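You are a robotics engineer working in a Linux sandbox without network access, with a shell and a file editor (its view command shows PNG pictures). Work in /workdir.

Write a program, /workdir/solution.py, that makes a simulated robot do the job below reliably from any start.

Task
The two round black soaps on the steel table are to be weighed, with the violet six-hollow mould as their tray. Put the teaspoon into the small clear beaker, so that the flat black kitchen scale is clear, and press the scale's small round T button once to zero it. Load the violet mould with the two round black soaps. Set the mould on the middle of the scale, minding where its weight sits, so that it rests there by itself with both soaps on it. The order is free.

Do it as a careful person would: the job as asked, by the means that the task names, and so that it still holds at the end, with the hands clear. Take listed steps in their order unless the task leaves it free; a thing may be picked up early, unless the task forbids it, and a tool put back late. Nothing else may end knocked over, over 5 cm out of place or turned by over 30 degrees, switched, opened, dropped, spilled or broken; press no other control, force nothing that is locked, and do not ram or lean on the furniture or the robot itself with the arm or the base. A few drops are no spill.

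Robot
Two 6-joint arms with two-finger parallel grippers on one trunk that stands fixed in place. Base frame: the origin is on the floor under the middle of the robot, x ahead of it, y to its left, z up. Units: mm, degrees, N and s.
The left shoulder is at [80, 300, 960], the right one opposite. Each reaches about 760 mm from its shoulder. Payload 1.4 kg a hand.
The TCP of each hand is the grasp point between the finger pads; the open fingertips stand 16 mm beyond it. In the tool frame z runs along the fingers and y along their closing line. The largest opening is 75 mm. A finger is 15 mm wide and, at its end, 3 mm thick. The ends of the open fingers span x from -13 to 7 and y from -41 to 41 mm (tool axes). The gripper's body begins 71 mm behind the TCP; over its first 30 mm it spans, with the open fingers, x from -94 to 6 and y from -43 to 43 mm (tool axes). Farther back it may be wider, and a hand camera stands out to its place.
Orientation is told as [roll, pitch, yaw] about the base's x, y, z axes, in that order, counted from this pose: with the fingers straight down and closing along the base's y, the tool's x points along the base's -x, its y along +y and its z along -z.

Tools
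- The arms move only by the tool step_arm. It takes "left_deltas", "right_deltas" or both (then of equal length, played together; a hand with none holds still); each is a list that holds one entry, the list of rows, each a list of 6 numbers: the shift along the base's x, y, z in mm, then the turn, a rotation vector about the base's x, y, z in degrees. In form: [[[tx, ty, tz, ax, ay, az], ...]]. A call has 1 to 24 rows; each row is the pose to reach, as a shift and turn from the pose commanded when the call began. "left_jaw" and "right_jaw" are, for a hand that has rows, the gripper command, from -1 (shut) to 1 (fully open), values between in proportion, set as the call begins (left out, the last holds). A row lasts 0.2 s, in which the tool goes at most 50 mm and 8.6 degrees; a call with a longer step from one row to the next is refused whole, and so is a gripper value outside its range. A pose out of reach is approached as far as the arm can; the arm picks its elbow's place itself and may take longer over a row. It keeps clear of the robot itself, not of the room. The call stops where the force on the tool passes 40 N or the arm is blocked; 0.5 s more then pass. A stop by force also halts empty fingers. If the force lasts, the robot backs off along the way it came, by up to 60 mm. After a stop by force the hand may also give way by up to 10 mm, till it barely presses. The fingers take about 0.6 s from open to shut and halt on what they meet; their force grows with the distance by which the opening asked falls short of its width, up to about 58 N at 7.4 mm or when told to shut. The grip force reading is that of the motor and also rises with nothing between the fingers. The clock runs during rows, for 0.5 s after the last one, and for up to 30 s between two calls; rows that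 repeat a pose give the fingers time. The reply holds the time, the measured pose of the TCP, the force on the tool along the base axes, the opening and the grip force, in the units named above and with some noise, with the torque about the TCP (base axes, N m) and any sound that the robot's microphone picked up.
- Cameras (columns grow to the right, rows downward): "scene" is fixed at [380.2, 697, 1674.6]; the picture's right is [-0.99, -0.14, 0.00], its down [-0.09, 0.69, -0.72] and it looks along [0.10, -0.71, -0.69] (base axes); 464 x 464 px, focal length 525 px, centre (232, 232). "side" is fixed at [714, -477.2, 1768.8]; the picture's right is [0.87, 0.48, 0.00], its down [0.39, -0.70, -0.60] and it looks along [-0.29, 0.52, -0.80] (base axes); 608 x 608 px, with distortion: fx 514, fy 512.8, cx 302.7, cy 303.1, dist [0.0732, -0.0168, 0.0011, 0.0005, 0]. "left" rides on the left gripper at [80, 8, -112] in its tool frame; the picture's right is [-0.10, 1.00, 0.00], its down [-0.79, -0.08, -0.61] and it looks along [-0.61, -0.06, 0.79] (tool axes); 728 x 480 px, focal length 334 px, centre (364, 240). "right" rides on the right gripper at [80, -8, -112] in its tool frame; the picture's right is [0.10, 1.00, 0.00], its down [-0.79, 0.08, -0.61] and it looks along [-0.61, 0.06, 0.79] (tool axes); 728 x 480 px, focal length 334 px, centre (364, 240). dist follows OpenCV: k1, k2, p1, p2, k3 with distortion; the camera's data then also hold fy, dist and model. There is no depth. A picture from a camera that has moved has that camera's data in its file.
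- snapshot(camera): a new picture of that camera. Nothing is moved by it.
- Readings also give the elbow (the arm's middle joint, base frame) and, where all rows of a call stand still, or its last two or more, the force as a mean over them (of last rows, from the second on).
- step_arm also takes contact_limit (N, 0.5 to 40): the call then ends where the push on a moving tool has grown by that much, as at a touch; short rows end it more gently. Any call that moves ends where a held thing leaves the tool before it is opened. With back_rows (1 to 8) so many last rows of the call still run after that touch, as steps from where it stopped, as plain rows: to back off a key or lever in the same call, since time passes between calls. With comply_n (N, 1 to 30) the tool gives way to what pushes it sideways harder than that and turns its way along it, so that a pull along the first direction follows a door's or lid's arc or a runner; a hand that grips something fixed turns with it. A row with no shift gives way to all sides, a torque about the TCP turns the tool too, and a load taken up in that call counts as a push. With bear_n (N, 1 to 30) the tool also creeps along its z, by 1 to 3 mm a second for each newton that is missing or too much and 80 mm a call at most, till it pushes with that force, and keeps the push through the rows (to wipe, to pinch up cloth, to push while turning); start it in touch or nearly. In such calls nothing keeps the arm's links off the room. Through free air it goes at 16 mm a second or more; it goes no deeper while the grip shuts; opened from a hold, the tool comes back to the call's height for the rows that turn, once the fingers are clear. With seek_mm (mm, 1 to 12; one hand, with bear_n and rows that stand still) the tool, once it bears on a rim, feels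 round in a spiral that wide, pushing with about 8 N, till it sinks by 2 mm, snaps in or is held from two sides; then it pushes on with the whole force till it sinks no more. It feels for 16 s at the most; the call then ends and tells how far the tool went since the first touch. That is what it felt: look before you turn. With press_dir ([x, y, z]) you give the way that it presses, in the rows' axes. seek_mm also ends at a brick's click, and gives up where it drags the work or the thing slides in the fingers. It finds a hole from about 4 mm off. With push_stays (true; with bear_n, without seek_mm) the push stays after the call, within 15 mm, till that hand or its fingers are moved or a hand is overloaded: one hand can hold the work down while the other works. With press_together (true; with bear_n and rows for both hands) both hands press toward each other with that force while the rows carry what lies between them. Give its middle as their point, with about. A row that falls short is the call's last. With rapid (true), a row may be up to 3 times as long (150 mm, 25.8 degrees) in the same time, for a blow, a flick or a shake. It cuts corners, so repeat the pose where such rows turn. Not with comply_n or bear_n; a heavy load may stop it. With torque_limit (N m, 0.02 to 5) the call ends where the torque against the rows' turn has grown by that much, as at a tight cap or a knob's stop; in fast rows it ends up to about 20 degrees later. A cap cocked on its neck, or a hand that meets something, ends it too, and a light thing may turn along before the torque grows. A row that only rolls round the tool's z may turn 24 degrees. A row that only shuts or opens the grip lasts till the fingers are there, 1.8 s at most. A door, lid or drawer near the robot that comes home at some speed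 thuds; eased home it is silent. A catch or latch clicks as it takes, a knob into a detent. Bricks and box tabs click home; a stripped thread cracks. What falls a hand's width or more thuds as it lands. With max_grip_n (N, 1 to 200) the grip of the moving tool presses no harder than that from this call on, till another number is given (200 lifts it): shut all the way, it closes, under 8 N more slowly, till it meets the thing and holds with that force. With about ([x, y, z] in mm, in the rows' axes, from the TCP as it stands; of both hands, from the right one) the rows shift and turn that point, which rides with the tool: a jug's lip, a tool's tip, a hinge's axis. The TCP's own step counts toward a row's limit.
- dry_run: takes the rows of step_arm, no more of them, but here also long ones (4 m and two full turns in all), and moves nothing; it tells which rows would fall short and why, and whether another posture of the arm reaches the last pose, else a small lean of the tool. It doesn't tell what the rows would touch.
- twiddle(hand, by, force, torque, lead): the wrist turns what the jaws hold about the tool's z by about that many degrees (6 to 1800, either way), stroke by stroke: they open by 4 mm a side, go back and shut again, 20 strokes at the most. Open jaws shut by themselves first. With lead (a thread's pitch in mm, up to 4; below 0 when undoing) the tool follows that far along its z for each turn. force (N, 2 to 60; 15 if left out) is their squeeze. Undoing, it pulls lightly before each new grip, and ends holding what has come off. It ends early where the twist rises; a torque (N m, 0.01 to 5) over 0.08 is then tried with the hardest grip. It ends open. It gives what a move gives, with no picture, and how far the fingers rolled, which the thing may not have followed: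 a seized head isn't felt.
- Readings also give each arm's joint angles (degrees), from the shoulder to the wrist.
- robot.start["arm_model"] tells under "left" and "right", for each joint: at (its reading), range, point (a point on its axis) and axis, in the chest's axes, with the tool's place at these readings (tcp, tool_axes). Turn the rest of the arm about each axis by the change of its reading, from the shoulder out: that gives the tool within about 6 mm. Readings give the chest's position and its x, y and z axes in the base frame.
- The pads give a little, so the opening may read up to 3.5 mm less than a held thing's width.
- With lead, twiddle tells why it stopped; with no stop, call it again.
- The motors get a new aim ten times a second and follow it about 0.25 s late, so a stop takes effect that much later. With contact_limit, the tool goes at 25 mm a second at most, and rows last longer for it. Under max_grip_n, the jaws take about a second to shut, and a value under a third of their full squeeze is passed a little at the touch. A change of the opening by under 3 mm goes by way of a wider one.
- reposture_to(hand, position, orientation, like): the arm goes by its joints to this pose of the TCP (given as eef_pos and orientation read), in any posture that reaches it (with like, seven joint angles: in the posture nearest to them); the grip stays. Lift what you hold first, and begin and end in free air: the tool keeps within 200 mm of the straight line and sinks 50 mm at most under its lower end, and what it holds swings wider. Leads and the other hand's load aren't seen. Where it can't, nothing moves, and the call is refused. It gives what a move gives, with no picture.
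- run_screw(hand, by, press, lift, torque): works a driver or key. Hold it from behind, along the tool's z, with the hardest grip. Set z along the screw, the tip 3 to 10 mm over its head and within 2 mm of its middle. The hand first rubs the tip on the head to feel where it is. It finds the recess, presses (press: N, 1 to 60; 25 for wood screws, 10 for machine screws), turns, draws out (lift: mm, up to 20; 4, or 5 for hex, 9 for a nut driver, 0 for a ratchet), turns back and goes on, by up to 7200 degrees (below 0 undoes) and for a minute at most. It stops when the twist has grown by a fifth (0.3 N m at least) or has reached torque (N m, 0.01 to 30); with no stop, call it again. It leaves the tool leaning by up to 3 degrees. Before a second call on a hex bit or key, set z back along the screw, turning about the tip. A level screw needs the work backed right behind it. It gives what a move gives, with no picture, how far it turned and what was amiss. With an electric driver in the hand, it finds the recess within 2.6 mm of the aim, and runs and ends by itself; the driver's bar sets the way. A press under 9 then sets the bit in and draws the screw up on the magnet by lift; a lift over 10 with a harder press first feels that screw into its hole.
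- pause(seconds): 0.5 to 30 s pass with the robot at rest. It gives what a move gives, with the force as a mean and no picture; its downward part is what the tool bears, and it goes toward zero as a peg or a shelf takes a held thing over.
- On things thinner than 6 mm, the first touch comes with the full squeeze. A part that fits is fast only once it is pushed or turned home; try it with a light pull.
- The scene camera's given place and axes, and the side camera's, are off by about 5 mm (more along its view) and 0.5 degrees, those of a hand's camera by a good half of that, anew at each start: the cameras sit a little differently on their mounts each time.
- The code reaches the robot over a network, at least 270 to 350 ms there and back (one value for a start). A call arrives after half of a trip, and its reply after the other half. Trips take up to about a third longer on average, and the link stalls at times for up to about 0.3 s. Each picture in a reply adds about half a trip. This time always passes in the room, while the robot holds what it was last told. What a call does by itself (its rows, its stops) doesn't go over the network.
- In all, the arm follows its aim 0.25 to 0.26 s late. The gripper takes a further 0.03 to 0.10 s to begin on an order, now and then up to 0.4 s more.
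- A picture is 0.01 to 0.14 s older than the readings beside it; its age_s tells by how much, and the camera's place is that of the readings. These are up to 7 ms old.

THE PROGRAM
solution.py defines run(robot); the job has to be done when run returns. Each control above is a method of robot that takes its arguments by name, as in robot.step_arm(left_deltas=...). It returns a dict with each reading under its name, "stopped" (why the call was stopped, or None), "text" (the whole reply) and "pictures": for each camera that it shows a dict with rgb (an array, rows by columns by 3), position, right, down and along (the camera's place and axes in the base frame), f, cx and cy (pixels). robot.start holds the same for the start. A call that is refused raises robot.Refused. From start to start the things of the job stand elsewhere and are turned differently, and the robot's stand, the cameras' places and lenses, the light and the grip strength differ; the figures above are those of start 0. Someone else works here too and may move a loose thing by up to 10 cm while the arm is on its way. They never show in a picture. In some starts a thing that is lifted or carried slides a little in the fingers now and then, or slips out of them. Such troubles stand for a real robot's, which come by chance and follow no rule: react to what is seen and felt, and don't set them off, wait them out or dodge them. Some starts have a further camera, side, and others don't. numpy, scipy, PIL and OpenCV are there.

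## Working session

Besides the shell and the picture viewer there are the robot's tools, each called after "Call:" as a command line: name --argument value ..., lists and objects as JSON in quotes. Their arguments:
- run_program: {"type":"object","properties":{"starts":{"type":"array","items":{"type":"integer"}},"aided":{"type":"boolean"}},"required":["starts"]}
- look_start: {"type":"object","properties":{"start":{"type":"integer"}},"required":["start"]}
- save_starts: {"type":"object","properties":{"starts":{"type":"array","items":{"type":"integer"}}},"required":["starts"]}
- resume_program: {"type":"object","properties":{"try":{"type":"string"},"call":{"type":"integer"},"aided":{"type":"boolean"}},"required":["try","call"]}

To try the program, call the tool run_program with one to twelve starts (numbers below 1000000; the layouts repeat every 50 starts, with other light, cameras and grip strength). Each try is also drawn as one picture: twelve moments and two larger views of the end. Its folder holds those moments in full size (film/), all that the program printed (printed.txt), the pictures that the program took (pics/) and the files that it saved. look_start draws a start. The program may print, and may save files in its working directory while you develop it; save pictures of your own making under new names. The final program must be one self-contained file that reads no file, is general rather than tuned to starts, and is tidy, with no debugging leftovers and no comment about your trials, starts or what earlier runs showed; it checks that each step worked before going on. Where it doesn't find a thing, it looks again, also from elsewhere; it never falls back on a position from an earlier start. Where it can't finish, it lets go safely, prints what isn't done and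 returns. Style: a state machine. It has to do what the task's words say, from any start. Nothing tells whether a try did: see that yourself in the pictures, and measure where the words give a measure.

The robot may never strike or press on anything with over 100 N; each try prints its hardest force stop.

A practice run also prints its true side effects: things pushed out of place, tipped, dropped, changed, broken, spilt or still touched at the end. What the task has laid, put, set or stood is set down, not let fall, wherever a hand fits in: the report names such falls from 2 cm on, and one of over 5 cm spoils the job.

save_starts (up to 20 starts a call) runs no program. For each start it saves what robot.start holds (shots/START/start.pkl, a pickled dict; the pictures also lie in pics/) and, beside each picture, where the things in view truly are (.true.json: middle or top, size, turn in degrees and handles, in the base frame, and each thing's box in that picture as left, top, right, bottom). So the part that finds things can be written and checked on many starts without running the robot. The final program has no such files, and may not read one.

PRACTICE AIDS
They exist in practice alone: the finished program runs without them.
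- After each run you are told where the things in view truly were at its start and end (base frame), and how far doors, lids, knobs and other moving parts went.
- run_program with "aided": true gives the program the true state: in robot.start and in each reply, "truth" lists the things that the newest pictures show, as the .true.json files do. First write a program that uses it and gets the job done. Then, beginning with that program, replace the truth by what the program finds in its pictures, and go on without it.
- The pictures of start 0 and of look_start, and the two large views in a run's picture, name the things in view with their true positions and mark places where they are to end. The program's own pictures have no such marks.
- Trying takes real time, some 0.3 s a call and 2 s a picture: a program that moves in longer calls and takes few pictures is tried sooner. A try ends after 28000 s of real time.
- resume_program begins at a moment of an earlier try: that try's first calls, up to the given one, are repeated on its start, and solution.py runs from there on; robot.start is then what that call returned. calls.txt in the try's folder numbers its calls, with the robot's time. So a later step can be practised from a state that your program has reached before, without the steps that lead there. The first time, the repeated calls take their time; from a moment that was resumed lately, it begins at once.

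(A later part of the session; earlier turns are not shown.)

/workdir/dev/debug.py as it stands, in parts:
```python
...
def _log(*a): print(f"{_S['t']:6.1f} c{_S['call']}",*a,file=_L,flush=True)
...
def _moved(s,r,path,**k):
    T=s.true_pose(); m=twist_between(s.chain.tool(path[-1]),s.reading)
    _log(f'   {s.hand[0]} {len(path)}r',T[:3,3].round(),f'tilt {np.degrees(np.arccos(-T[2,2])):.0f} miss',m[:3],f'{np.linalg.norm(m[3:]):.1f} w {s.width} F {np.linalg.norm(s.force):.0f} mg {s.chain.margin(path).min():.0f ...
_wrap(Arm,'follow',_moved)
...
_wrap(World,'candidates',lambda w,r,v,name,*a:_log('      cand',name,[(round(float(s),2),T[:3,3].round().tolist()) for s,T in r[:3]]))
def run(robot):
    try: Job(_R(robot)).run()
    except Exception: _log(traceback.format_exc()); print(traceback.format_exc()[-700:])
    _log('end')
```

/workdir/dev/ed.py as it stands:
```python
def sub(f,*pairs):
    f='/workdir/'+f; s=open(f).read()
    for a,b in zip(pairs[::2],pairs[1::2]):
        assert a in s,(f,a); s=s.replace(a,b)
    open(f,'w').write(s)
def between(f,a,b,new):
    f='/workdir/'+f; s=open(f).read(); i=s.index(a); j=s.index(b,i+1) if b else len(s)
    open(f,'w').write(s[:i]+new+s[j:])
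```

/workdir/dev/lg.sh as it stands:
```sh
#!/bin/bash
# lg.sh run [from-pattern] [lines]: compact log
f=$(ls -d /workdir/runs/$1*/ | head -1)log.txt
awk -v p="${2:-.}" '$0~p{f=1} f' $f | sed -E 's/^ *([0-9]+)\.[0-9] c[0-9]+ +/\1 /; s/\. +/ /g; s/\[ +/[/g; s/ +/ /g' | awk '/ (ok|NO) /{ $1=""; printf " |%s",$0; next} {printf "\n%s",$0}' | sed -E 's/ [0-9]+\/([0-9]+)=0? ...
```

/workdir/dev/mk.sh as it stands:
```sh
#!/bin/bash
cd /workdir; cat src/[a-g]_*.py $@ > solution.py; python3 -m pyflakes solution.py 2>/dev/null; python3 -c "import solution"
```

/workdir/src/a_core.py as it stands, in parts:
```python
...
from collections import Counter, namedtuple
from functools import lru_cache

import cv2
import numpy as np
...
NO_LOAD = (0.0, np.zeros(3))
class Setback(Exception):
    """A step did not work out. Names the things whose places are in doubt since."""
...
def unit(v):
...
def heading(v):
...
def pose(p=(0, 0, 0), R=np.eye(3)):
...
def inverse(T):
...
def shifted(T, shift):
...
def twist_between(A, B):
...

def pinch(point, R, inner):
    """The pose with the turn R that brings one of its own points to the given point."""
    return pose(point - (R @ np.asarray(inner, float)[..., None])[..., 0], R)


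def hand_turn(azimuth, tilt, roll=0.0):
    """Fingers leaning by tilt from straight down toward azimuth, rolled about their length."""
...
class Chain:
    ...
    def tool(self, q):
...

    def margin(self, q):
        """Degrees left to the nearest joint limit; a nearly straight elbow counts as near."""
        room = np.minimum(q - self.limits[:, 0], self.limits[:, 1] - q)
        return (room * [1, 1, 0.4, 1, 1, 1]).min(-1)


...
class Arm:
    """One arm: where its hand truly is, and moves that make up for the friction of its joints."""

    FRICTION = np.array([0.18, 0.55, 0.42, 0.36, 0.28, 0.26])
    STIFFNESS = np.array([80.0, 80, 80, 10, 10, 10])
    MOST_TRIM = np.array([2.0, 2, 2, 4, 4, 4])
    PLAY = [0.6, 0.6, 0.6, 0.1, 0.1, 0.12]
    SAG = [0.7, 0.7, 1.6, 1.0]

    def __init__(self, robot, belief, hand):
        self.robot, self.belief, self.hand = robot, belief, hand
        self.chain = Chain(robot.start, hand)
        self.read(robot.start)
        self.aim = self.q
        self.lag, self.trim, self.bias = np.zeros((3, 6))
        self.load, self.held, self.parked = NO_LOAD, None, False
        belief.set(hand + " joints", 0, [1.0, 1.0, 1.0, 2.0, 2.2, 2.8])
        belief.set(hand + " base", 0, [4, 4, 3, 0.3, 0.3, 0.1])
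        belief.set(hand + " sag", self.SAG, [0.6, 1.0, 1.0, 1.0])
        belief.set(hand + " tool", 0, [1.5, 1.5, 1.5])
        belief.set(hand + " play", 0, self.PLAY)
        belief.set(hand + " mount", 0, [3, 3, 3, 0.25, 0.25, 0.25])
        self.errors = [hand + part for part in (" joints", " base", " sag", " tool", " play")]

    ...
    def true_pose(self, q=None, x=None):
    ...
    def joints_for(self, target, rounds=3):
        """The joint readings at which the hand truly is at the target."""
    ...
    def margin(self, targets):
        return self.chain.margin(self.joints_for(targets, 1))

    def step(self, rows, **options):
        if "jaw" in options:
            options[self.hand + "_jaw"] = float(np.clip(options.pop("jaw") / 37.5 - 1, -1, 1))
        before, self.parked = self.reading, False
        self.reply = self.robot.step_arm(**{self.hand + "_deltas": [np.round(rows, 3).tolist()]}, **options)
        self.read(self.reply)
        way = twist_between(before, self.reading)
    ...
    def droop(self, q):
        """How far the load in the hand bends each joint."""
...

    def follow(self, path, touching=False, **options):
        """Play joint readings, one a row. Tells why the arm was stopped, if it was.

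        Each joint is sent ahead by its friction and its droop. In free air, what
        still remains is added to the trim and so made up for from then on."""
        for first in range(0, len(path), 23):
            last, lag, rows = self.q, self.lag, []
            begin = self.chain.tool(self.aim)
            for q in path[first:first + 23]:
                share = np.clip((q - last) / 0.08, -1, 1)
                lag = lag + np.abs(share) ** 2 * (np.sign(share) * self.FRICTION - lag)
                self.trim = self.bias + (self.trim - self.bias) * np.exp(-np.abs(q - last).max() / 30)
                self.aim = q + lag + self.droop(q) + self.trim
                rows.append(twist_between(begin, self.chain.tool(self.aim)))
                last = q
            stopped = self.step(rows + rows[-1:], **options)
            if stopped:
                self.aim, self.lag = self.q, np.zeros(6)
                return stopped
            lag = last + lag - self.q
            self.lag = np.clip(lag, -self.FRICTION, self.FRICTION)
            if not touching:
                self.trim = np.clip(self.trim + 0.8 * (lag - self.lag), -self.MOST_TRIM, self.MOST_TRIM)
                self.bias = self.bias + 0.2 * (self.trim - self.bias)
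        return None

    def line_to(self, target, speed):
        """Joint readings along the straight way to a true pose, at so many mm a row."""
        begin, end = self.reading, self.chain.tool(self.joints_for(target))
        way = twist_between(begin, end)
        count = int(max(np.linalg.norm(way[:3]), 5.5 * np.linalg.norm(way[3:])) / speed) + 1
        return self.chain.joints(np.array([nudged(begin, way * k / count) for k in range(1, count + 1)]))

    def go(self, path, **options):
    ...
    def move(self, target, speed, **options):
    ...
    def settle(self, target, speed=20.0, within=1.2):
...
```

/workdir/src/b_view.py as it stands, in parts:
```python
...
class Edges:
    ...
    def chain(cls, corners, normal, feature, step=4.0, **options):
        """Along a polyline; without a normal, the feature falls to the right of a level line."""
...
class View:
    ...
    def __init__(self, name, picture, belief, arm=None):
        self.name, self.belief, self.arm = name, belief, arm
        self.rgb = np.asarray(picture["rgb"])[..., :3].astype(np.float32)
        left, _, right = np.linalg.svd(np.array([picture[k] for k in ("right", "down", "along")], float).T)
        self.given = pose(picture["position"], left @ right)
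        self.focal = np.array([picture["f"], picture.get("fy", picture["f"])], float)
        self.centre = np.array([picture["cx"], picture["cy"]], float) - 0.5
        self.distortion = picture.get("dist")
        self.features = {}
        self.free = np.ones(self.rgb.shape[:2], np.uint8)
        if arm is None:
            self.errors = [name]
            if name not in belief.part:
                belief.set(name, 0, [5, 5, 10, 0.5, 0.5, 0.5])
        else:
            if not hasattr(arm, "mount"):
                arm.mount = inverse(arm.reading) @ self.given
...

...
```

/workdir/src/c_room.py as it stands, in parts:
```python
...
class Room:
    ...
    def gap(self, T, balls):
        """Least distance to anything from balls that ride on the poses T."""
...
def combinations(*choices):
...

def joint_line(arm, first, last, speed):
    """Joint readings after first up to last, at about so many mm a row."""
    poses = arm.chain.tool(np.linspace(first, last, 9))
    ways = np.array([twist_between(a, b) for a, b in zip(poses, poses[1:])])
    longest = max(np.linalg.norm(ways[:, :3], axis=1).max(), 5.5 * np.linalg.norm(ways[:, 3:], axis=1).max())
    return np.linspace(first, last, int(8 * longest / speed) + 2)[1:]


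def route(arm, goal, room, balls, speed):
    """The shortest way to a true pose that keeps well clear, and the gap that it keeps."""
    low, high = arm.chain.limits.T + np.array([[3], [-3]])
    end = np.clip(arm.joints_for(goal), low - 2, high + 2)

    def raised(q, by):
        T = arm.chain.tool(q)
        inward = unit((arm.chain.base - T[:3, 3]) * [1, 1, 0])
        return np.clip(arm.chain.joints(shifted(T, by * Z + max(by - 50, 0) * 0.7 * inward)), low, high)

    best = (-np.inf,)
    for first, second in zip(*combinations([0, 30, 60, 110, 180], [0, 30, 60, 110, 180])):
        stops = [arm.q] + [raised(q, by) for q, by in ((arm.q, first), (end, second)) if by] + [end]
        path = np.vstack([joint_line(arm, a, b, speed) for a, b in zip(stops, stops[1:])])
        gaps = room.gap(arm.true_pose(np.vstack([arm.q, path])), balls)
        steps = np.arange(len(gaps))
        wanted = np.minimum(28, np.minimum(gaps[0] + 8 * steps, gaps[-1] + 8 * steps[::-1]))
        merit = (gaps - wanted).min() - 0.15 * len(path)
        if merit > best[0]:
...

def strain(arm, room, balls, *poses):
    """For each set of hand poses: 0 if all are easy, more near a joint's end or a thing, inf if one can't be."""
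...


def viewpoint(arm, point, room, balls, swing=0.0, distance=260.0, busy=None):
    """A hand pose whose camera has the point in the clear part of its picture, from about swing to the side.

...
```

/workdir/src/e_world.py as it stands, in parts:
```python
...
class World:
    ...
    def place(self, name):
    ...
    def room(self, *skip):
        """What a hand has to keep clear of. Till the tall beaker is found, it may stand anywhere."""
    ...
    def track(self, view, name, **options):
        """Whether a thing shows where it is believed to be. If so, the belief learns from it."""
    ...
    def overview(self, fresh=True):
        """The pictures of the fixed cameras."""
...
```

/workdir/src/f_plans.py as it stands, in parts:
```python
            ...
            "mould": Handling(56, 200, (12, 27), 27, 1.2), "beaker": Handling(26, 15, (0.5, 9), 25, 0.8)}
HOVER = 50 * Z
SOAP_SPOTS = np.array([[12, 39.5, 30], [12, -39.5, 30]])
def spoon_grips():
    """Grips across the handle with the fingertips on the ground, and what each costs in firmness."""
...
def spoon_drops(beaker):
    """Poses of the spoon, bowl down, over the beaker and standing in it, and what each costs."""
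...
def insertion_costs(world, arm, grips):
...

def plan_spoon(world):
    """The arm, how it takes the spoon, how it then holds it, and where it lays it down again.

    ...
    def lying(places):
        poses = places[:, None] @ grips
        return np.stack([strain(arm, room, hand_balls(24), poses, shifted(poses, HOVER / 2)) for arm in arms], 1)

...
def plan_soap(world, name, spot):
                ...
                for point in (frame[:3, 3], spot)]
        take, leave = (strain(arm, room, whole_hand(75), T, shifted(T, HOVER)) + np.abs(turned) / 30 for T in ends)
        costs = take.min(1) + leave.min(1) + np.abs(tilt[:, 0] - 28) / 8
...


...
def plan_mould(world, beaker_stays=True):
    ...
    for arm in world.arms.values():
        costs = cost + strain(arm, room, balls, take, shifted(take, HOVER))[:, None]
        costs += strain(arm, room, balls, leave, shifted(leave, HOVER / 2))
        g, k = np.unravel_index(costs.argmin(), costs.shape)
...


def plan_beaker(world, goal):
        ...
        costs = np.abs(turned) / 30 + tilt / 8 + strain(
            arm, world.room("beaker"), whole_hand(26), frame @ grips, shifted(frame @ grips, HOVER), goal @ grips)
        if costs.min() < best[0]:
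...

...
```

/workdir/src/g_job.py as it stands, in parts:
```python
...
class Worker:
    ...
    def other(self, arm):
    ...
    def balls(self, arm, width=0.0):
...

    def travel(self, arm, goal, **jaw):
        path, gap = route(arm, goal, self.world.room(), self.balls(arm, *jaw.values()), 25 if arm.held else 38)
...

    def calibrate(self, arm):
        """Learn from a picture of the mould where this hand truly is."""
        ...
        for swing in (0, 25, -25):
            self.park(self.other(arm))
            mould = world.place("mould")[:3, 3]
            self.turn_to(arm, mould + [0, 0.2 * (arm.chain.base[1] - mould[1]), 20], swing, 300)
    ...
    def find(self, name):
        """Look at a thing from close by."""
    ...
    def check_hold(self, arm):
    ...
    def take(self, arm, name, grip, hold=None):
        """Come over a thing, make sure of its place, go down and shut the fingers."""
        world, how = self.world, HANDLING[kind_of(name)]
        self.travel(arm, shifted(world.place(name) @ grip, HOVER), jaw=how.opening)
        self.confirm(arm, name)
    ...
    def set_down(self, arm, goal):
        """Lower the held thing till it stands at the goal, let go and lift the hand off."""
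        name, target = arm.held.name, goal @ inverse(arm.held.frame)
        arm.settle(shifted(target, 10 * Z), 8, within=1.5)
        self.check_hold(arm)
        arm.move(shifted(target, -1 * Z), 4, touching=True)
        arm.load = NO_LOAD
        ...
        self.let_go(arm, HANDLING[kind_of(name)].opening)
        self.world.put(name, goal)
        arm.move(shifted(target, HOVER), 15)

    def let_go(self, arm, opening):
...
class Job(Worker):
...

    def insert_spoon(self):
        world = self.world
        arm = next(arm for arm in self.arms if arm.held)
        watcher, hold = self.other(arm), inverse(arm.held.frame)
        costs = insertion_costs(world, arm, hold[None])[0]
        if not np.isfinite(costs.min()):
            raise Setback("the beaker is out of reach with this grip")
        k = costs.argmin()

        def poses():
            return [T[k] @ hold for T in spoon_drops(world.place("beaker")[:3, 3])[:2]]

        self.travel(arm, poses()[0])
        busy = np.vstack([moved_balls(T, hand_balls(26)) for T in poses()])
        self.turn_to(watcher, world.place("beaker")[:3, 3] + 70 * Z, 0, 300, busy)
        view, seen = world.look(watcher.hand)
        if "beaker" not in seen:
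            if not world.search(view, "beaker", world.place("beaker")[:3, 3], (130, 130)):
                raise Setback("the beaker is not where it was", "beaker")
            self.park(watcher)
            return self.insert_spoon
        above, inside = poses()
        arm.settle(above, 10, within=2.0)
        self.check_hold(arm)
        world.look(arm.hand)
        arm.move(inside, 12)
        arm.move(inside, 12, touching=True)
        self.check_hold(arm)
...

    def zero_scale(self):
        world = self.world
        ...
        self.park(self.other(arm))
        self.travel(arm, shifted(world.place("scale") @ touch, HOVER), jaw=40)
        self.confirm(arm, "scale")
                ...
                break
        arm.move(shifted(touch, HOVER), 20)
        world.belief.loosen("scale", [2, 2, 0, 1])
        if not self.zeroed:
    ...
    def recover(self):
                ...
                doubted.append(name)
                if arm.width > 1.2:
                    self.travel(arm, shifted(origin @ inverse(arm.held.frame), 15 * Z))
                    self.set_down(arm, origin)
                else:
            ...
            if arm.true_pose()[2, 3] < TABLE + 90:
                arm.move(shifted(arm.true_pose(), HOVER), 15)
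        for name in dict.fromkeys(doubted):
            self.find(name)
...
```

```bash
cd /workdir/dev; cat > /tmp/p.py <<'E'
from ed import *
sub('src/a_core.py',
'''    MOST_TRIM = np.array([2.0, 2, 2, 4, 4, 4])
''','',
'''        self.aim = self.q
        self.lag, self.trim, self.bias = np.zeros((3, 6))
        self.load, self.held, self.parked = NO_LOAD, None, False
''','''        self.aim, self.lag = self.q, np.zeros(6)
        self.load, self.held, self.parked = NO_LOAD, None, False
        self.mount = self.reply = None
''',
'''        return self.chain.margin(self.joints_for(targets, 1))
''','''        return self.chain.margin(self.joints_for(targets, 1))

    def raised(self, T, height):
        """The pose T higher up, and drawn in toward the shoulder as far as the joints ask for."""
        inward = unit((self.chain.base - T[:3, 3]) * [1, 1, 0])
        poses = shifted(T, height * Z + np.arange(0, 2 * height, 3)[:, None] * inward)
        return poses[np.minimum(self.margin(poses), 4).argmax()]
''',
'''    def margin(self, q):
        """Degrees''','''    def within(self, q, margin):
        return np.clip(q, self.limits[:, 0] + margin, self.limits[:, 1] - margin)

    def margin(self, q):
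        """Degrees''')
between('src/a_core.py','    def follow(self','    def line_to','''    def rows_to(self, aims):
        """The aims, with more between them where a step is too long for one row."""
        rows = [self.aim]
        for aim in aims:
            way = twist_between(*self.chain.tool(np.array([rows[-1], aim])))
            rows += list(np.linspace(rows[-1], aim, int(length(way) / 44) + 2)[1:])
        return rows[1:]

    def follow(self, path, touching=False, **options):
        """Play joint readings, one a row. Tells why the arm was stopped, if it was.

        Each joint is sent ahead by its friction and its droop. What still remains
        in free air is made up for from then on."""
        last, lag, aims = self.q, self.lag, []
        for q in path:
            share = np.clip((q - last) / 0.08, -1, 1)
            lag, last = lag + share ** 2 * (np.sign(share) * self.FRICTION - lag), q
            aims.append(self.chain.within(q + lag + self.droop(q), 1.0))
        aims = self.rows_to(aims)
        for first in range(0, len(aims), 23):
            part, begin = aims[first:first + 23], self.chain.tool(self.aim)
            stopped = self.step([twist_between(begin, self.chain.tool(aim)) for aim in part + part[-1:]], **options)
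            if stopped:
                self.aim, self.lag = self.q, np.zeros(6)
                return stopped
            self.aim = part[-1]
        lag = self.aim - self.droop(self.q) - self.q
        self.lag = np.clip(lag, -self.FRICTION, self.FRICTION)
        if not touching:
            self.aim = self.aim - 0.8 * (lag - self.lag)
        return None

''')
sub('src/a_core.py',
'''        count = int(max(np.linalg.norm(way[:3]), 5.5 * np.linalg.norm(way[3:])) / speed) + 1
''','''        count = int(length(way) / speed) + 1
''',
'''def pinch(point''','''def length(twist):
    """How long a move is, in mm of shift or in as much turn as takes the same time."""
    return max(np.linalg.norm(twist[:3]), 5.5 * np.linalg.norm(twist[3:]))


def pinch(point''')
sub('src/b_view.py','''if not hasattr(arm, "mount"):''','if arm.mount is None:')
between('src/c_room.py','def joint_line','def strain','''def joint_line(arm, first, last, speed):
    """Joint readings after first up to last, at about so many mm a row."""
    poses = arm.chain.tool(np.linspace(first, last, 9))
    longest = max(length(twist_between(a, b)) for a, b in zip(poses, poses[1:]))
    return np.linspace(first, last, int(8 * longest / speed) + 2)[1:]


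def route(arm, goal, room, balls, speed):
    """The joint readings along the shortest way to a true pose that keeps well clear."""
    def stops(T):
        return [[]] + [[arm.chain.within(arm.joints_for(arm.raised(T, by)), 2.5)] for by in (30, 60, 110, 180)]

    end, best = arm.chain.within(arm.joints_for(goal), 1.5), (-np.inf, None)
    for first, second in product(stops(arm.true_pose()), stops(goal)):
        corners = [arm.q, *first, *second, end]
        path = np.vstack([joint_line(arm, a, b, speed) for a, b in zip(corners, corners[1:])])
        gaps = room.gap(arm.true_pose(np.vstack([arm.q, path])), balls)
        steps = np.arange(len(gaps))
        wanted = np.minimum(28, np.minimum(gaps[0] + 8 * steps, gaps[-1] + 8 * steps[::-1]))
        merit = (gaps - wanted).min() - 0.15 * len(path)
        if merit > best[0]:
            best = merit, path
    return best[1]


''')
between('src/c_room.py','def viewpoint',None,'''def viewpoint(arm, point, room, balls, swing, distance):
    """A hand pose whose camera has the point in the clear part of its picture, from about swing to the side."""
    turned, tilt, away = combinations(np.arange(-60, 61, 15), np.arange(0, 46, 5), distance + np.arange(-40, 281, 40))
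    R = hand_turn(heading(point - arm.chain.base) + turned, tilt)
    T = pinch(point, R, [80, 0, -112] + away[:, None] * unit(np.array([-0.35, 0, 1])))
    cost = np.abs(turned - swing) * 0.6 + np.abs(tilt - 12) + np.abs(away - distance) * 0.15
    cost += 50 * np.maximum(5 - arm.margin(T), 0) + 10 * np.maximum(35 - room.gap(T, balls), 0)
    return T[cost.argmin()]
''')
sub('src/a_core.py','from functools import lru_cache\n','from functools import lru_cache\nfrom itertools import product\n')
between('src/g_job.py','    def travel(self','    def calibrate','''    def travel(self, arm, goal, opening=75):
        jaw = {} if arm.held else {"jaw": opening}
        arm.go(route(arm, goal, self.world.room(), self.balls(arm, *jaw.values()), 25 if arm.held else 38), **jaw)
        self.check_hold(arm)

    def lift_off(self, arm):
        T = arm.true_pose()
        arm.go(arm.joints_for(np.array([arm.raised(T, height) for height in (12, 24, 36, HOVER)])))

    def park(self, arm):
        if not arm.parked:
            side = np.sign(arm.chain.base[1])
            self.travel(arm, pose([290, 340 * side, TABLE + 160], hand_turn(10 * side, 12)))
            arm.parked = True

    def turn_to(self, arm, point, swing, distance):
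        self.travel(arm, viewpoint(arm, point, self.world.room(), self.balls(arm, 75), swing, distance))

''')
sub('src/f_plans.py','HOVER = 50 * Z','HOVER = 50','shifted(poses, HOVER / 2)','shifted(poses, 25 * Z)','shifted(T, HOVER)','shifted(T, HOVER * Z)',
 'shifted(take, HOVER)','shifted(take, HOVER * Z)','shifted(leave, HOVER / 2)','shifted(leave, 25 * Z)','shifted(frame @ grips, HOVER)','shifted(frame @ grips, HOVER * Z)')
sub('src/g_job.py','self.travel(arm, shifted(world.place(name) @ grip, HOVER), jaw=how.opening)','self.travel(arm, arm.raised(world.place(name) @ grip, HOVER), how.opening)',
'''        self.world.put(name, goal)
        arm.move(shifted(target, HOVER), 15)''','''        self.world.put(name, goal)
        self.lift_off(arm)''',
'self.travel(arm, shifted(world.place("scale") @ touch, HOVER), jaw=40)','self.travel(arm, arm.raised(world.place("scale") @ touch, HOVER), 40)',
'        arm.move(shifted(touch, HOVER), 20)\n','        self.lift_off(arm)\n',
'                arm.move(shifted(arm.true_pose(), HOVER), 15)\n','                self.lift_off(arm)\n',
'''        arm.settle(shifted(target, 10 * Z), 8, within=1.5)
        self.check_hold(arm)
''','''        arm.settle(shifted(target, 10 * Z), 8, within=1.5)
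''')
between('src/g_job.py','    def insert_spoon','    def zero_scale','''    def insert_spoon(self):
        world = self.world
        arm = next(arm for arm in self.arms if arm.held)
        above, inside = plan_insertion(world, arm)
        self.travel(arm, above)
        if not any(world.track(view, "beaker") for view in world.overview()):
            was = world.place("beaker")
            self.find("beaker")
            if length(twist_between(was, world.place("beaker")) * [1, 1, 1, 0, 0, 0]) > 8:
                return self.insert_spoon
            self.park(self.other(arm))
            above, inside = plan_insertion(world, arm)
            self.travel(arm, above)
        arm.settle(above, 10, within=2.5)
        self.check_hold(arm)
        arm.move(inside, 12)
        arm.move(inside, 12, touching=True)
        self.check_hold(arm)
        self.let_go(arm, 32)
        world.spoon_in_beaker = True
        arm.move(shifted(inside, 25 * Z - 55 * inside[:3, 2]), 12)
        self.park(arm)
        world.overview()
        self.find("beaker")
        return self.choose

''')
sub('src/f_plans.py','def plan_spoon(world):','''def plan_insertion(world, arm):
    """The poses of the hand that holds the spoon: over the beaker, and with the spoon standing in it."""
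    hold = inverse(arm.held.frame)
    costs = insertion_costs(world, arm, hold[None])[0]
    if not np.isfinite(costs.min()):
        raise Setback("the beaker is out of reach with this grip")
    return [T[costs.argmin()] @ hold for T in spoon_drops(world.place("beaker")[:3, 3])[:2]]


def plan_spoon(world):''')
sub('src/g_job.py','''        self.park(self.other(arm))
        self.take(arm, "spoon", grip, hold)''','''        for each in self.arms:
            self.park(each)
        world.overview()
        self.take(arm, "spoon", grip, hold)''',
'''                if arm.width > 1.2:
                    self.travel(arm, shifted(origin @ inverse(arm.held.frame), 15 * Z))
                    self.set_down(arm, origin)''','''                if arm.width > 0.25:
                    goal = origin @ inverse(arm.held.frame)
                    if length(twist_between(arm.true_pose(), goal)) > 30:
                        arm.go(route(arm, shifted(goal, 15 * Z), self.world.room(), self.balls(arm), 20))
                    self.set_down(arm, origin)''')
sub('dev/debug.py',''' tz {(s.chain.tool(s.q+s.trim)-s.reading)[2,3]:.0f}''','','(path[-1]-s.q,s.trim,s.lag)','(path[-1]-s.q,s.lag)',
'''def run(robot):''','''_ps=plan_spoon
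def plan_spoon(w,*a):
    r=_ps(w,*a); G,_=spoon_grips(); k=np.abs(G-r[2]).sum((1,2)).argmin(); c=combinations([-30, -40], [0, 180], np.arange(-20, 56, 5), [-20, -10, 0, 10, 20])
    _log('   PLAN along,flip,pitch,lean',[int(x[k]) for x in c],'skew',round(twist_between(r[2],r[1])[5]),'relay' if r[3] is not None else ''); return r
def run(robot):''')
E
python3 /tmp/p.py && ./mk.sh dev/debug.py
```

```text
Traceback (most recent call last):
  File "/tmp/p.py", line 1, in <module>
    from ed import *
ModuleNotFoundError: No module named 'ed'
```

Call:
run_program --starts '[4,9]' --aided true

```text
start 4: the program ran to its end; ended at 65 s after 28 calls; force stops 0; side effects: none; picture: runs/018_start4/film.png
truly, at the start (base frame, mm): teaspoon middle [612.0, 74.0, 925.0], turned 12.0 degrees; lab beaker middle [515.0, 307.0, 947.0], turned -51.0 degrees; kitchen scale tare button middle [484.0, 45.0, 919.0], slid to -0.0 (shut 0.0, open 2.0); round charcoal soap middle [480.0, -330.0, 912.0], turned -90.0 degrees; left violet soap mould middle [520.0, -130.0, 915.0], turned 0.0 degrees; round charcoal soap middle [600.0, -330.0, 912.0], turned -90.0 degrees; kitchen scale pan top [588.0, 100.0, 918.0], turned -90.0 degrees; kitchen scale middle [570.0, 100.0, 909.0], turned -90.0 degrees
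truly, at the end (base frame, mm): teaspoon middle [612.0, 74.0, 925.0], turned 12.0 degrees; lab beaker middle [515.0, 307.0, 947.0], turned -51.0 degrees; kitchen scale tare button middle [484.0, 45.0, 919.0], slid to -0.0 (shut 0.0, open 2.0); round charcoal soap middle [480.0, -330.0, 912.0], turned -90.0 degrees; left violet soap mould middle [520.0, -130.0, 915.0], turned 0.0 degrees; round charcoal soap middle [600.0, -330.0, 912.0], turned -90.0 degrees; kitchen scale pan top [588.0, 100.0, 918.0], turned -90.0 degrees; kitchen scale middle [570.0, 100.0, 909.0], turned -90.0 degrees; splash goggles middle [766.0, 491.0, 919.0], turned -87.0 degrees; jug of lye solution middle [840.0, 300.0, 972.0], turned 110.0 degrees
truly, parts that move: kitchen scale tare button slides from 0 (shut) to 2 (open) mm: -0 at the start, -0 to -0 on the way, -0 at the end
base [ 0.  20.8 54.6 74.6 -0.   0. ] [-3.4 -1.   1.1  0.1  0.1  0.1]
30 44 there [-0.7 -0.1  3.1  0.  -0.6  0.1] elbow 30.7 back [-0.7 -0.5 -3.6  0.1  0.8  0.1] []
20 55 there [-1.8  0.   3.   0.  -0.7  0.1] elbow 22.7 back [-0.6 -0.4 -4.2  0.1  0.8  0.1] []
14 59 there [-0.8 -0.4  0.7  0.1 -0.2  0.2] elbow 15.6 back [ 0.2 -0.4 -5.5  0.1  1.   0.1] []
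10 61 there [ 2.  -0.9  2.   0.  -0.6  0.1] elbow 9.0 back [ 1.5  0.1 -0.8  0.1  0.2  0.1] []
6 62 there [ 1.1  0.   8.4  0.  -1.6  0.1] elbow 6.9 back [ 3.1 -0.4  1.8  0.1 -0.3  0.2] []
3 63 there [ 1.2 -0.5  5.4  0.  -1.3  0.1] elbow 7.1 back [ 3.4  0.2  1.2  0.1 -0.2  0.3] []
-1 65 there [-0.7 -0.4  6.2  0.  -1.6  0.1] elbow 6.3 back [ 1.9 -0.2  1.4  0.1 -0.1  0.2] []
-3 70 there [-6.3  0.   5.7  0.  -1.6  0.1] elbow 7.0 back [-5.3 -0.5 -0.1  0.1 -0.3  0.2] ['left hand out of reach, approached as far as the arm can: row 4 (row 4: joint 4 at its end (1 is at the shoulder); short by 8.0 mm and 0.0 degrees)']
wrist -15 there [-5.3 -0.1 -2.4  0.1 -0.3  0.1] back [-11.2   0.2  -1.2   0.1   0.1   0.1] []
wrist -5 there [-4.8  0.9 -1.9  0.2 -0.1 -0. ] back [-9.7  0.5 -0.3  0.   0.1  0. ] []
wrist -1 there [-5.2 -0.2 -2.1  0.1 -0.1 -0. ] back [-9.8 -0.6 -2.5 -0.1  0.1  0.1] []
wrist 2 there [13.1 -0.5 -1.8  0.2 -2.7 -0. ] back [ 6.7 -0.8  0.   0.1 -2.6 -0. ] ['left hand out of reach, approached as far as the arm can: row 10 (row 10: joint 4 at its end (1 is at the shoulder); short by 19.0 mm and 3.0 degrees)']
wrist 7 there [60.7  0.  -1.5  0.2 -9.9 -0.1] back [ 55.6   0.    1.8   0.  -10.    0.2] ['left hand out of reach, approached as far as the arm can: row 9 (row 9: joint 4 at its end (1 is at the shoulder); short by 16.0 mm and 3.0 degrees)']
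[[-120.   -88.     4.   -74.3  -88.  -118. ]
 [ 120.   118.   161.3  101.7   88.   118. ]]

start 9: the program ran to its end; ended at 63 s after 28 calls; force stops 0; side effects: none; picture: runs/018_start9/film.png
truly, at the start (base frame, mm): teaspoon middle [502.0, 131.0, 925.0], turned -158.0 degrees; lab beaker middle [584.0, 333.0, 947.0], turned -51.0 degrees; kitchen scale tare button middle [434.0, 45.0, 919.0], slid to -0.0 (shut 0.0, open 2.0); round charcoal soap middle [430.0, -330.0, 912.0], turned -90.0 degrees; left violet soap mould middle [470.0, -130.0, 915.0], turned 0.0 degrees; round charcoal soap middle [550.0, -330.0, 912.0], turned -90.0 degrees; kitchen scale pan top [538.0, 100.0, 918.0], turned -90.0 degrees; kitchen scale middle [520.0, 100.0, 909.0], turned -90.0 degrees; splash goggles middle [716.0, 491.0, 919.0], turned -87.0 degrees
truly, at the end (base frame, mm): teaspoon middle [502.0, 131.0, 925.0], turned -158.0 degrees; lab beaker middle [584.0, 333.0, 947.0], turned -51.0 degrees; kitchen scale tare button middle [434.0, 45.0, 919.0], slid to -0.0 (shut 0.0, open 2.0); round charcoal soap middle [430.0, -330.0, 912.0], turned -90.0 degrees; left violet soap mould middle [470.0, -130.0, 915.0], turned 0.0 degrees; round charcoal soap middle [550.0, -330.0, 912.0], turned -90.0 degrees; kitchen scale pan top [538.0, 100.0, 918.0], turned -90.0 degrees; kitchen scale middle [520.0, 100.0, 909.0], turned -90.0 degrees; jug of lye solution middle [790.0, 300.0, 972.0], turned 110.0 degrees; splash goggles middle [716.0, 491.0, 919.0], turned -87.0 degrees
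truly, parts that move: kitchen scale tare button slides from 0 (shut) to 2 (open) mm: -0 at the start, -0 to -0 on the way, -0 at the end
base [ 0.  20.8 54.6 74.6  0.   0. ] [-2.2 -0.7 -0.9 -0.1  0.5  0.2]
30 44 there [-1.2 -0.9  2.5 -0.1 -0.3  0.2] elbow 30.4 back [ 0.6 -0.4 -4.1 -0.1  0.9  0.3] []
20 55 there [-0.8 -0.9  5.1 -0.1 -0.7  0.2] elbow 20.2 back [ 1.9 -0.2 -3.7 -0.1  0.9  0.3] []
14 59 there [ 0.  -0.4  3.3 -0.1 -0.2  0.2] elbow 11.4 back [ -1.    0.6 -12.4  -0.1   2.    0.3] []
10 61 there [-0.9 -0.2 -5.7 -0.1  1.3  0.4] elbow 7.3 back [ -2.5   0.  -15.6  -0.1   2.6   0.3] []
6 62 there [-2.6 -1.1 -9.5 -0.1  2.   0.3] elbow 5.9 back [ -5.6  -0.1 -13.2  -0.1   2.5   0.3] []
3 63 there [-3.9  0.2 -0.6 -0.1  0.5  0.4] elbow 8.9 back [ -6.1   0.5 -14.1  -0.1   2.5   0.4] []
-1 65 there [-4.2  0.  -4.3 -0.1  0.9  0.4] elbow 2.8 back [ -2.7  -0.1 -16.7  -0.1   2.4   0.3] []
-3 70 there [-8.2 -0.2  3.3 -0.1 -0.7  0.3] elbow 3.8 back [-13.   -0.1 -15.9  -0.1   2.3   0.3] ['left hand out of reach, approached as far as the arm can: row 4 (row 4: joint 4 at its end (1 is at the shoulder); short by 7.0 mm and 0.0 degrees)']
wrist -15 there [-3.5  2.  -2.2  0.2 -0.3  0.1] back [-13.4  -0.5  -1.5  -0.1   0.4   0.2] []
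wrist -5 there [-3.  -0.  -0.3  0.3 -0.1 -0.1] back [-11.2  -2.4  -2.   -0.1   0.5   0.2] []
wrist -1 there [-5.2 -0.8 -2.2  0.2 -0.1 -0.2] back [-10.3  -0.9  -1.5  -0.3   0.3   0.2] []
wrist 2 there [12.2 -1.9 -2.   0.4 -3.  -0.3] back [ 7.6 -2.7 -1.3 -0.3 -2.3  0. ] ['left hand out of reach, approached as far as the arm can: row 10 (row 10: joint 4 at its end (1 is at the shoulder); short by 17.0 mm and 3.0 degrees)']
wrist 7 there [ 65.8  -0.1   3.    0.1 -11.6  -0. ] back [ 63.3  -2.    2.6  -0.2 -11.1   0.1] ['left hand out of reach, approached as far as the arm can: row 9 (row 9: joint 4 at its end (1 is at the shoulder); short by 26.0 mm and 4.0 degrees)']
[[-120.   -88.     4.   -74.2  -88.  -118. ]
 [ 120.   118.   161.2  101.8   88.   118. ]]
```

```bash
cd /workdir/dev; cat > p <<'E'
#!/bin/bash
# apply a patch script from stdin, then build with the harness
cd /workdir/dev; (echo "from ed import *"; cat) > _p.py; python3 _p.py && ./mk.sh dev/debug.py && echo built
E
chmod +x p; (cat /tmp/p.py; echo "sub('src/a_core.py','(-120, 120), 4,','(-120, 120), 10,')") | ./p
```

```text
built
```

Call:
run_program --starts '[4,9]' --aided true

```text
start 4: the program ran to its end; ended at 271 s after 180 calls; force stops 0; side effects: none; picture: runs/019_start4/film.png
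truly, at the start (base frame, mm): teaspoon middle [612.0, 74.0, 925.0], turned 12.0 degrees; lab beaker middle [515.0, 307.0, 947.0], turned -51.0 degrees; kitchen scale tare button middle [484.0, 45.0, 919.0], slid to -0.0 (shut 0.0, open 2.0); round charcoal soap middle [480.0, -330.0, 912.0], turned -90.0 degrees; left violet soap mould middle [520.0, -130.0, 915.0], turned 0.0 degrees; round charcoal soap middle [600.0, -330.0, 912.0], turned -90.0 degrees; kitchen scale pan top [588.0, 100.0, 918.0], turned -90.0 degrees; kitchen scale middle [570.0, 100.0, 909.0], turned -90.0 degrees
truly, at the end (base frame, mm): teaspoon middle [512.0, 316.0, 963.0], turned -39.0 degrees; lab beaker middle [515.0, 308.0, 947.0], turned -51.0 degrees; kitchen scale tare button middle [484.0, 45.0, 919.0], slid to -0.0 (shut 0.0, open 2.0); round charcoal soap middle [605.0, 63.0, 960.0], turned -46.0 degrees; left violet soap mould middle [591.0, 100.0, 933.0], turned 9.0 degrees; round charcoal soap middle [592.0, 141.0, 960.0], turned -53.0 degrees; kitchen scale pan top [588.0, 100.0, 918.0], turned -90.0 degrees; kitchen scale middle [570.0, 100.0, 909.0], turned -90.0 degrees
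truly, parts that move: kitchen scale tare button slides from 0 (shut) to 2 (open) mm: -0 at the start, -0 to -0 on the way, -0 at the end; blender's run key slides from 0 (shut) to 2 (open) mm: -0 at the start, -0 to -0 on the way, -0 at the end
done

start 9: the program ran to its end; ended at 277 s after 191 calls; force stops 0; side effects: none; picture: runs/019_start9/film.png
truly, at the start (base frame, mm): teaspoon middle [502.0, 131.0, 925.0], turned -158.0 degrees; lab beaker middle [584.0, 333.0, 947.0], turned -51.0 degrees; kitchen scale tare button middle [434.0, 45.0, 919.0], slid to -0.0 (shut 0.0, open 2.0); round charcoal soap middle [430.0, -330.0, 912.0], turned -90.0 degrees; left violet soap mould middle [470.0, -130.0, 915.0], turned 0.0 degrees; round charcoal soap middle [550.0, -330.0, 912.0], turned -90.0 degrees; kitchen scale pan top [538.0, 100.0, 918.0], turned -90.0 degrees; kitchen scale middle [520.0, 100.0, 909.0], turned -90.0 degrees; splash goggles middle [716.0, 491.0, 919.0], turned -87.0 degrees
truly, at the end (base frame, mm): teaspoon middle [589.0, 326.0, 964.0], turned 134.0 degrees; lab beaker middle [583.0, 334.0, 947.0], turned -51.0 degrees; round charcoal soap middle [555.0, 62.0, 960.0], turned -36.0 degrees; left violet soap mould middle [536.0, 100.0, 933.0], turned 11.0 degrees; round charcoal soap middle [540.0, 141.0, 960.0], turned -49.0 degrees; kitchen scale pan top [538.0, 100.0, 918.0], turned -90.0 degrees; kitchen scale middle [520.0, 100.0, 909.0], turned -90.0 degrees
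truly, parts that move: kitchen scale tare button slides from 0 (shut) to 2 (open) mm: -0 at the start, -0 to -0 on the way, -0 at the end; induction plate heat dial turns from 210 (shut) to 0 (open) degrees: 210 at the start, 210 to 210 on the way, 210 at the end
clear_scale: the spoon is not held well (0.1 mm)
done
```

```bash
cd /workdir; dev/lg.sh 019_start4 zero_scale 110 | grep -v 'held s' | cut -c1-200
```

```text
103 ===== zero_scale 
103 pic 29 scene
103 pic 30 side | ok mould n115 1.00 s0 [-7.1 -2.1] -0 | NO scale n42 .48 s1 [-5.5 -1.9] 0 | ok soap 1 n52 1.00 s0 [-7.9 -3.7] | ok soap 2 n52 .98 s0 [-8.1 -2.7] | ok beaker n79 .63 s0 [-5.9 -2.7] | o
108 l 11r [479 42 982.] tilt 24 miss [1.4 -1.4 -4.8] 0.6 w 39.9 F 8 mg 4 
108 pic 31 left | ok mould n235 .91 s2 [-6.7 -1.7] -0 | ok scale n127 .89 s2 [-5.3 -1.5] 0 | NO soap 1 n36 .39 s0 [-6.7 -3 ] | NO soap 2 n51 .43 s0 [-7.1 -2.4]
110 l 2r [477 45 956.] tilt 25 miss [0.2 0.5 -0.3] 0.3 w 39.9 F 9 mg 13 
110 pic 32 left | ok mould n202 .90 s9 [-6.6 -1.7] -0 | ok scale n122 .89 s9 [-5.1 -1.5] 0 | NO soap 2 n32 .22 s0 [-6.9 -2.4]
115 l jaw 0 -> 0.0
116 l 1r [476 44 946.] tilt 25 miss [-1.1 -0.5 1.4] 0.3 w 0.0 F 6 mg 17 
118 l 1r [478 44 947.] tilt 25 miss [0.8 0.1 2.4] 0.4 w 0.0 F 3 mg 17 
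119 l 1r [476 46 942.] tilt 25 miss [-1.3 1.6 -2.2] 0.4 w 0.0 F 3 mg 17 
120 l 1r [475 46 944.] tilt 25 miss [-1.8 1.5 -0.7] 0.4 w 0.0 F 7 mg 17 
123 !! None ['heard: click']
123 l 8r [476 45 956.] tilt 25 miss [-1.1 0.6 0.3] 0.0 w 0.0 F 12 mg 15 T
125 l 4r [476 46 1007.] tilt 25 miss [-0.5 0.9 1.2] 0.2 w 0.0 F 6 mg 9 
125 ===== load_soap 
125 pic 33 scene
125 pic 34 side | ok mould n47 1.00 s0 [-6.6 -1.8] -0 | ok scale n133 .82 s1 [-5 -1.4] 1 | ok beaker n105 .70 s0 [-5.1 -2.3] | ok mould n311 .97 s0 [-6.3 -1.8] -0 | ok scale n133 .95 s2 [-5.1 -1.9] 0 
130 l 13r [291 343 1061.] tilt 12 miss [0.6 2.7 0.4] 0.4 w 75.0 F 5 mg 4 
130 -- take right soap 1
133 r 9r [589 -333 972.] tilt 30 miss [0.4 -0.6 0.9] 0.5 w 75.1 F 8 mg 11 
133 pic 35 right | ok mould n42 .74 s4 [-6.3 -1.5] -0 | ok soap 1 n58 .74 s1 [-6.2 -2.5]
135 r 2r [589 -332 944.] tilt 29 miss [0.8 -0.3 -4.9] 0.6 w 75.1 F 7 mg 14 
136 r 1r [589 -332 948.] tilt 30 miss [0.8 0.5 -0.6] 0.1 w 75.1 F 6 mg 15 
136 pic 36 right | ok mould n41 .78 s1 [-6.3 -1.5] -0 | ok soap 1 n58 .64 s1 [-6.1 -2.3]
138 r 1r [588 -332 950.] tilt 30 miss [0.1 0 1.1] 0.1 w 75.1 F 1 mg 15 
140 r 4r [588 -331 921.] tilt 30 miss [-0 0.7 -1 ] 0.3 w 75.1 F 4 mg 16 
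141 r 1r [587 -332 923.] tilt 30 miss [-0.8 0 0.6] 0.2 w 75.1 F 6 mg 17 T
144 r jaw 0 -> 62.7
144 -- carry right
146 r 6r [588 -333 971.] tilt 31 miss [0.7 -0.5 4.6] 1.1 w 62.7 F 13 mg 13 
152 r 19r [520 -93 968.] tilt 30 miss [-0.3 1.7 1.1] 0.3 w 62.7 F 6 mg 14 
152 pic 39 right | ok mould n130 .83 s3 [-6.5 -1.5] -0 | ok scale n96 .61 s6 [-5.3 -0.7] 0 | NO beaker n20 .00 s0 [-5.2 -1.9]
152 -- set_down right
154 r 1r [521 -94 966.] tilt 30 miss [0.7 -0.1 2.8] 0.2 w 62.7 F 4 mg 18 
156 r 1r [521 -95 963.] tilt 30 miss [0.6 -0.3 -0.1] 0.2 w 62.7 F 4 mg 18 
158 r 3r [520 -94 953.] tilt 30 miss [-0.8 0.7 1 ] 0.4 w 62.7 F 6 mg 18 T
160 r 1r [519 -94 952.] tilt 30 miss [-1 0.8 1 ] 0.3 w 62.7 F 3 mg 19 T
163 r jaw 75 -> 74.8
165 r 4r [518 -94 999.] tilt 30 miss [-1.1 -0.4 -2.7] 0.5 w 74.8 F 9 mg 13 
165 pic 44 right | ok mould n158 .78 s0 [-6.2 -1.7] 0 | ok scale n104 .63 s2 [-5.3 -0.3] 0 | ok soap 1 n58 .72 s1 [-6.4 -3.7] | NO beaker n28 .07 s0 [-4.7 -1.3]
165 ===== load_soap 
165 pic 45 scene
165 pic 46 side | ok mould n215 .96 s1 [-5.8 -1.2] 0 | ok scale n133 .66 s1 [-4.6 0.3] 0 | NO soap 1 n33 .58 s1 [-6.3 -3.6] | NO soap 2 n26 .69 s0 [-6.1 -1.4] | ok beaker n105 .70 s0 [-4.5 -1.3] | ok 
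165 -- find soap 1
169 r 4r [448 -127 1079.] tilt 25 miss [0.1 0.1 -3.1] 0.1 w 74.8 F 2 mg 10 
169 pic 47 right | ok mould n230 .89 s7 [-5.4 -1.2] -0 | ok scale n110 .93 s2 [-4.4 0.2] 0 | ok soap 1 n55 .67 s0 [-6.6 -3.7] | NO beaker n105 .30 s0 [-4.2 -1.1]
169 -- take right soap 2
172 r 7r [468 -332 973.] tilt 25 miss [-1.9 -1.5 -0.5] 0.5 w 74.8 F 4 mg 13 
172 pic 48 right | ok mould n125 .68 s2 [-5.6 -1 ] -0 | NO soap 1 n16 .25 s0 [-6.6 -3.7] | ok soap 2 n58 .86 s0 [-5.6 -1.2]
174 r 2r [468 -331 951.] tilt 26 miss [-0.7 0 1.2] 0.6 w 74.8 F 7 mg 28 
174 pic 49 right | ok mould n105 .86 s5 [-5.6 -0.9] -0 | NO soap 1 n13 .31 s0 [-6.6 -3.6] | ok soap 2 n58 .72 s0 [-5.5 -1.2]
176 r 1r [468 -330 948.] tilt 25 miss [-1.2 0.6 -1.5] 0.4 w 74.8 F 5 mg 28 
177 r 1r [470 -332 950.] tilt 25 miss [0.8 -1 -0.1] 0.3 w 74.8 F 3 mg 28 
179 r 1r [468 -331 949.] tilt 25 miss [-1.6 0.2 -0.9] 0.4 w 74.8 F 2 mg 28 
180 r 1r [471 -331 952.] tilt 25 miss [1.2 0.3 2.1] 0.4 w 74.8 F 2 mg 28 
182 r 4r [470 -331 923.] tilt 25 miss [0.4 -0.5 0.7] 0.2 w 74.8 F 2 mg 29 
183 r 1r [470 -330 923.] tilt 25 miss [0.6 0.3 0.5] 0.1 w 74.8 F 2 mg 30 T
186 r jaw 0 -> 62.6
186 -- carry right
188 r 6r [470 -331 966.] tilt 25 miss [0.5 -0.2 -1.2] 0.3 w 62.6 F 2 mg 27 
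192 r 14r [522 -174 971.] tilt 25 miss [-0.3 -0.7 3.1] 0.5 w 62.6 F 7 mg 17 
192 pic 52 right | ok mould n152 .74 s4 [-5.7 -0.8] 0 | ok scale n87 .90 s2 [-4.4 0.5] -0 | NO soap 1 n22 .73 s0 [-6.7 -3.6] | NO beaker n37 .08 s0 [-4.2 -1 ]
192 -- set_down right
195 r 1r [522 -173 962.] tilt 25 miss [0 0.1 -1.6] 0.2 w 62.6 F 6 mg 18 
197 r 1r [522 -173 964.] tilt 25 miss [-0 0.2 0.2] 0.2 w 62.6 F 3 mg 18 
199 r 3r [522 -173 953.] tilt 25 miss [0.5 0.3 0.2] 0.2 w 62.6 F 7 mg 18 T
201 r 1r [522 -173 952.] tilt 25 miss [-0 0.4 0.6] 0.1 w 62.6 F 4 mg 19 T
204 r jaw 75 -> 74.8
205 r 4r [520 -174 1002.] tilt 25 miss [-2.3 -0.9 -0.9] 0.3 w 74.8 F 7 mg 13 
205 pic 57 right | ok mould n190 .80 s1 [-5.3 -1.6] -0 | ok scale n94 .81 s1 [-4.4 0.5] -0 | NO soap 1 n43 .58 s0 [-6.7 -3.6] | ok soap 2 n58 .71 s1 [-5.9 -3.5] | NO beaker n43 .05 s0 [-4 -0.5]
205 ===== set_mould 
205 pic 58 scene
205 pic 59 side | ok mould n249 .95 s1 [-5.2 -0.9] -0 | ok scale n133 .68 s1 [-4.1 1.1] 0 | NO soap 1 n52 .52 s1 [-6.4 -3 ] | NO soap 2 n36 .58 s1 [-5.9 -3.4] | ok beaker n105 .71 s0 [-3.9 -0.6] | ok 
205 -- find soap 2
209 r 3r [444 -193 1081.] tilt 25 miss [-1.8 0.7 -1.5] 0.4 w 74.8 F 6 mg 14 
209 pic 60 right | ok mould n238 .79 s3 [-5.3 -0.5] -0 | ok scale n112 .90 s2 [-4.1 0.9] -0 | ok soap 1 n55 .67 s0 [-6.2 -3 ] | ok soap 2 n55 .69 s0 [-6.1 -3.1] | NO beaker n38 .24 s0 [-3.8 -0.6]
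213 r 7r [289 -339 1061.] tilt 12 miss [-0.6 0.4 1.2] 0.4 w 74.8 F 4 mg 8 
213 -- take left mould
218 l 19r [470 -91 970.] tilt 49 miss [1.6 -0.1 -5.9] 0.8 w 56.5 F 9 mg 5 
218 pic 61 left | ok mould n196 .86 s4 [-5.1 -0.2] -0 | NO scale n51 .39 s0 [-3.9 0.9] -0 | NO soap 1 n51 .47 s0 [-6.1 -3 ] | NO soap 2 n39 .54 s0 [-6 -2.9]
220 l 1r [468 -91 954.] tilt 50 miss [-0.4 -0.5 1.1] 0.2 w 56.5 F 7 mg 15 
220 pic 62 left | ok mould n187 .80 s3 [-5.2 -0.3] -0 | NO scale n49 .27 s1 [-3.9 0.9] -0 | ok soap 1 n43 .65 s0 [-6.2 -3.1] | NO soap 2 n30 .20 s0 [-6.1 -2.9]
221 l 1r [467 -90 951.] tilt 50 miss [-1.2 0.6 -1.3] 0.4 w 56.5 F 4 mg 15 
223 l 1r [470 -92 953.] tilt 51 miss [1.4 -1 0.3] 0.7 w 56.5 F 7 mg 15 
224 l 1r [468 -91 952.] tilt 50 miss [0 -0.4 0 ] 0.3 w 56.5 F 2 mg 15 
226 l 4r [469 -91 930.] tilt 50 miss [0.4 0.1 5 ] 0.5 w 56.5 F 1 mg 15 
227 l 1r [468 -91 926.] tilt 50 miss [-0.2 0.1 0.5] 0.0 w 56.5 F 3 mg 17 T
230 l jaw 0 -> 18.4
230 -- carry left
232 held mould in hand off [4.1 1.7 -3.3] yaw 0.0 0 tilt 0 1 w 18.4
232 l 5r [469 -93 970.] tilt 50 miss [0.1 -1.4 6.1] 0.8 w 18.4 F 6 mg 13 
237 held mould in hand off [4.9 -1.5 -10.1] yaw 10.0 10 tilt 5 0 w 17.1
237 l 17r [531 133 962.] tilt 50 miss [1.7 1.4 -1.7] 0.4 w 17.1 F 6 mg 15 
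237 pic 65 scene
237 pic 66 side | ok scale n29 1.00 s1 [-3.9 0.9] -0 | ok beaker n105 .70 s0 [-3.6 -0.6] | NO scale n23 .87 s0 [-3.9 0.9] -0 | ok beaker n78 .73 s0 [-3.6 -0.6]
237 -- set_down left
```

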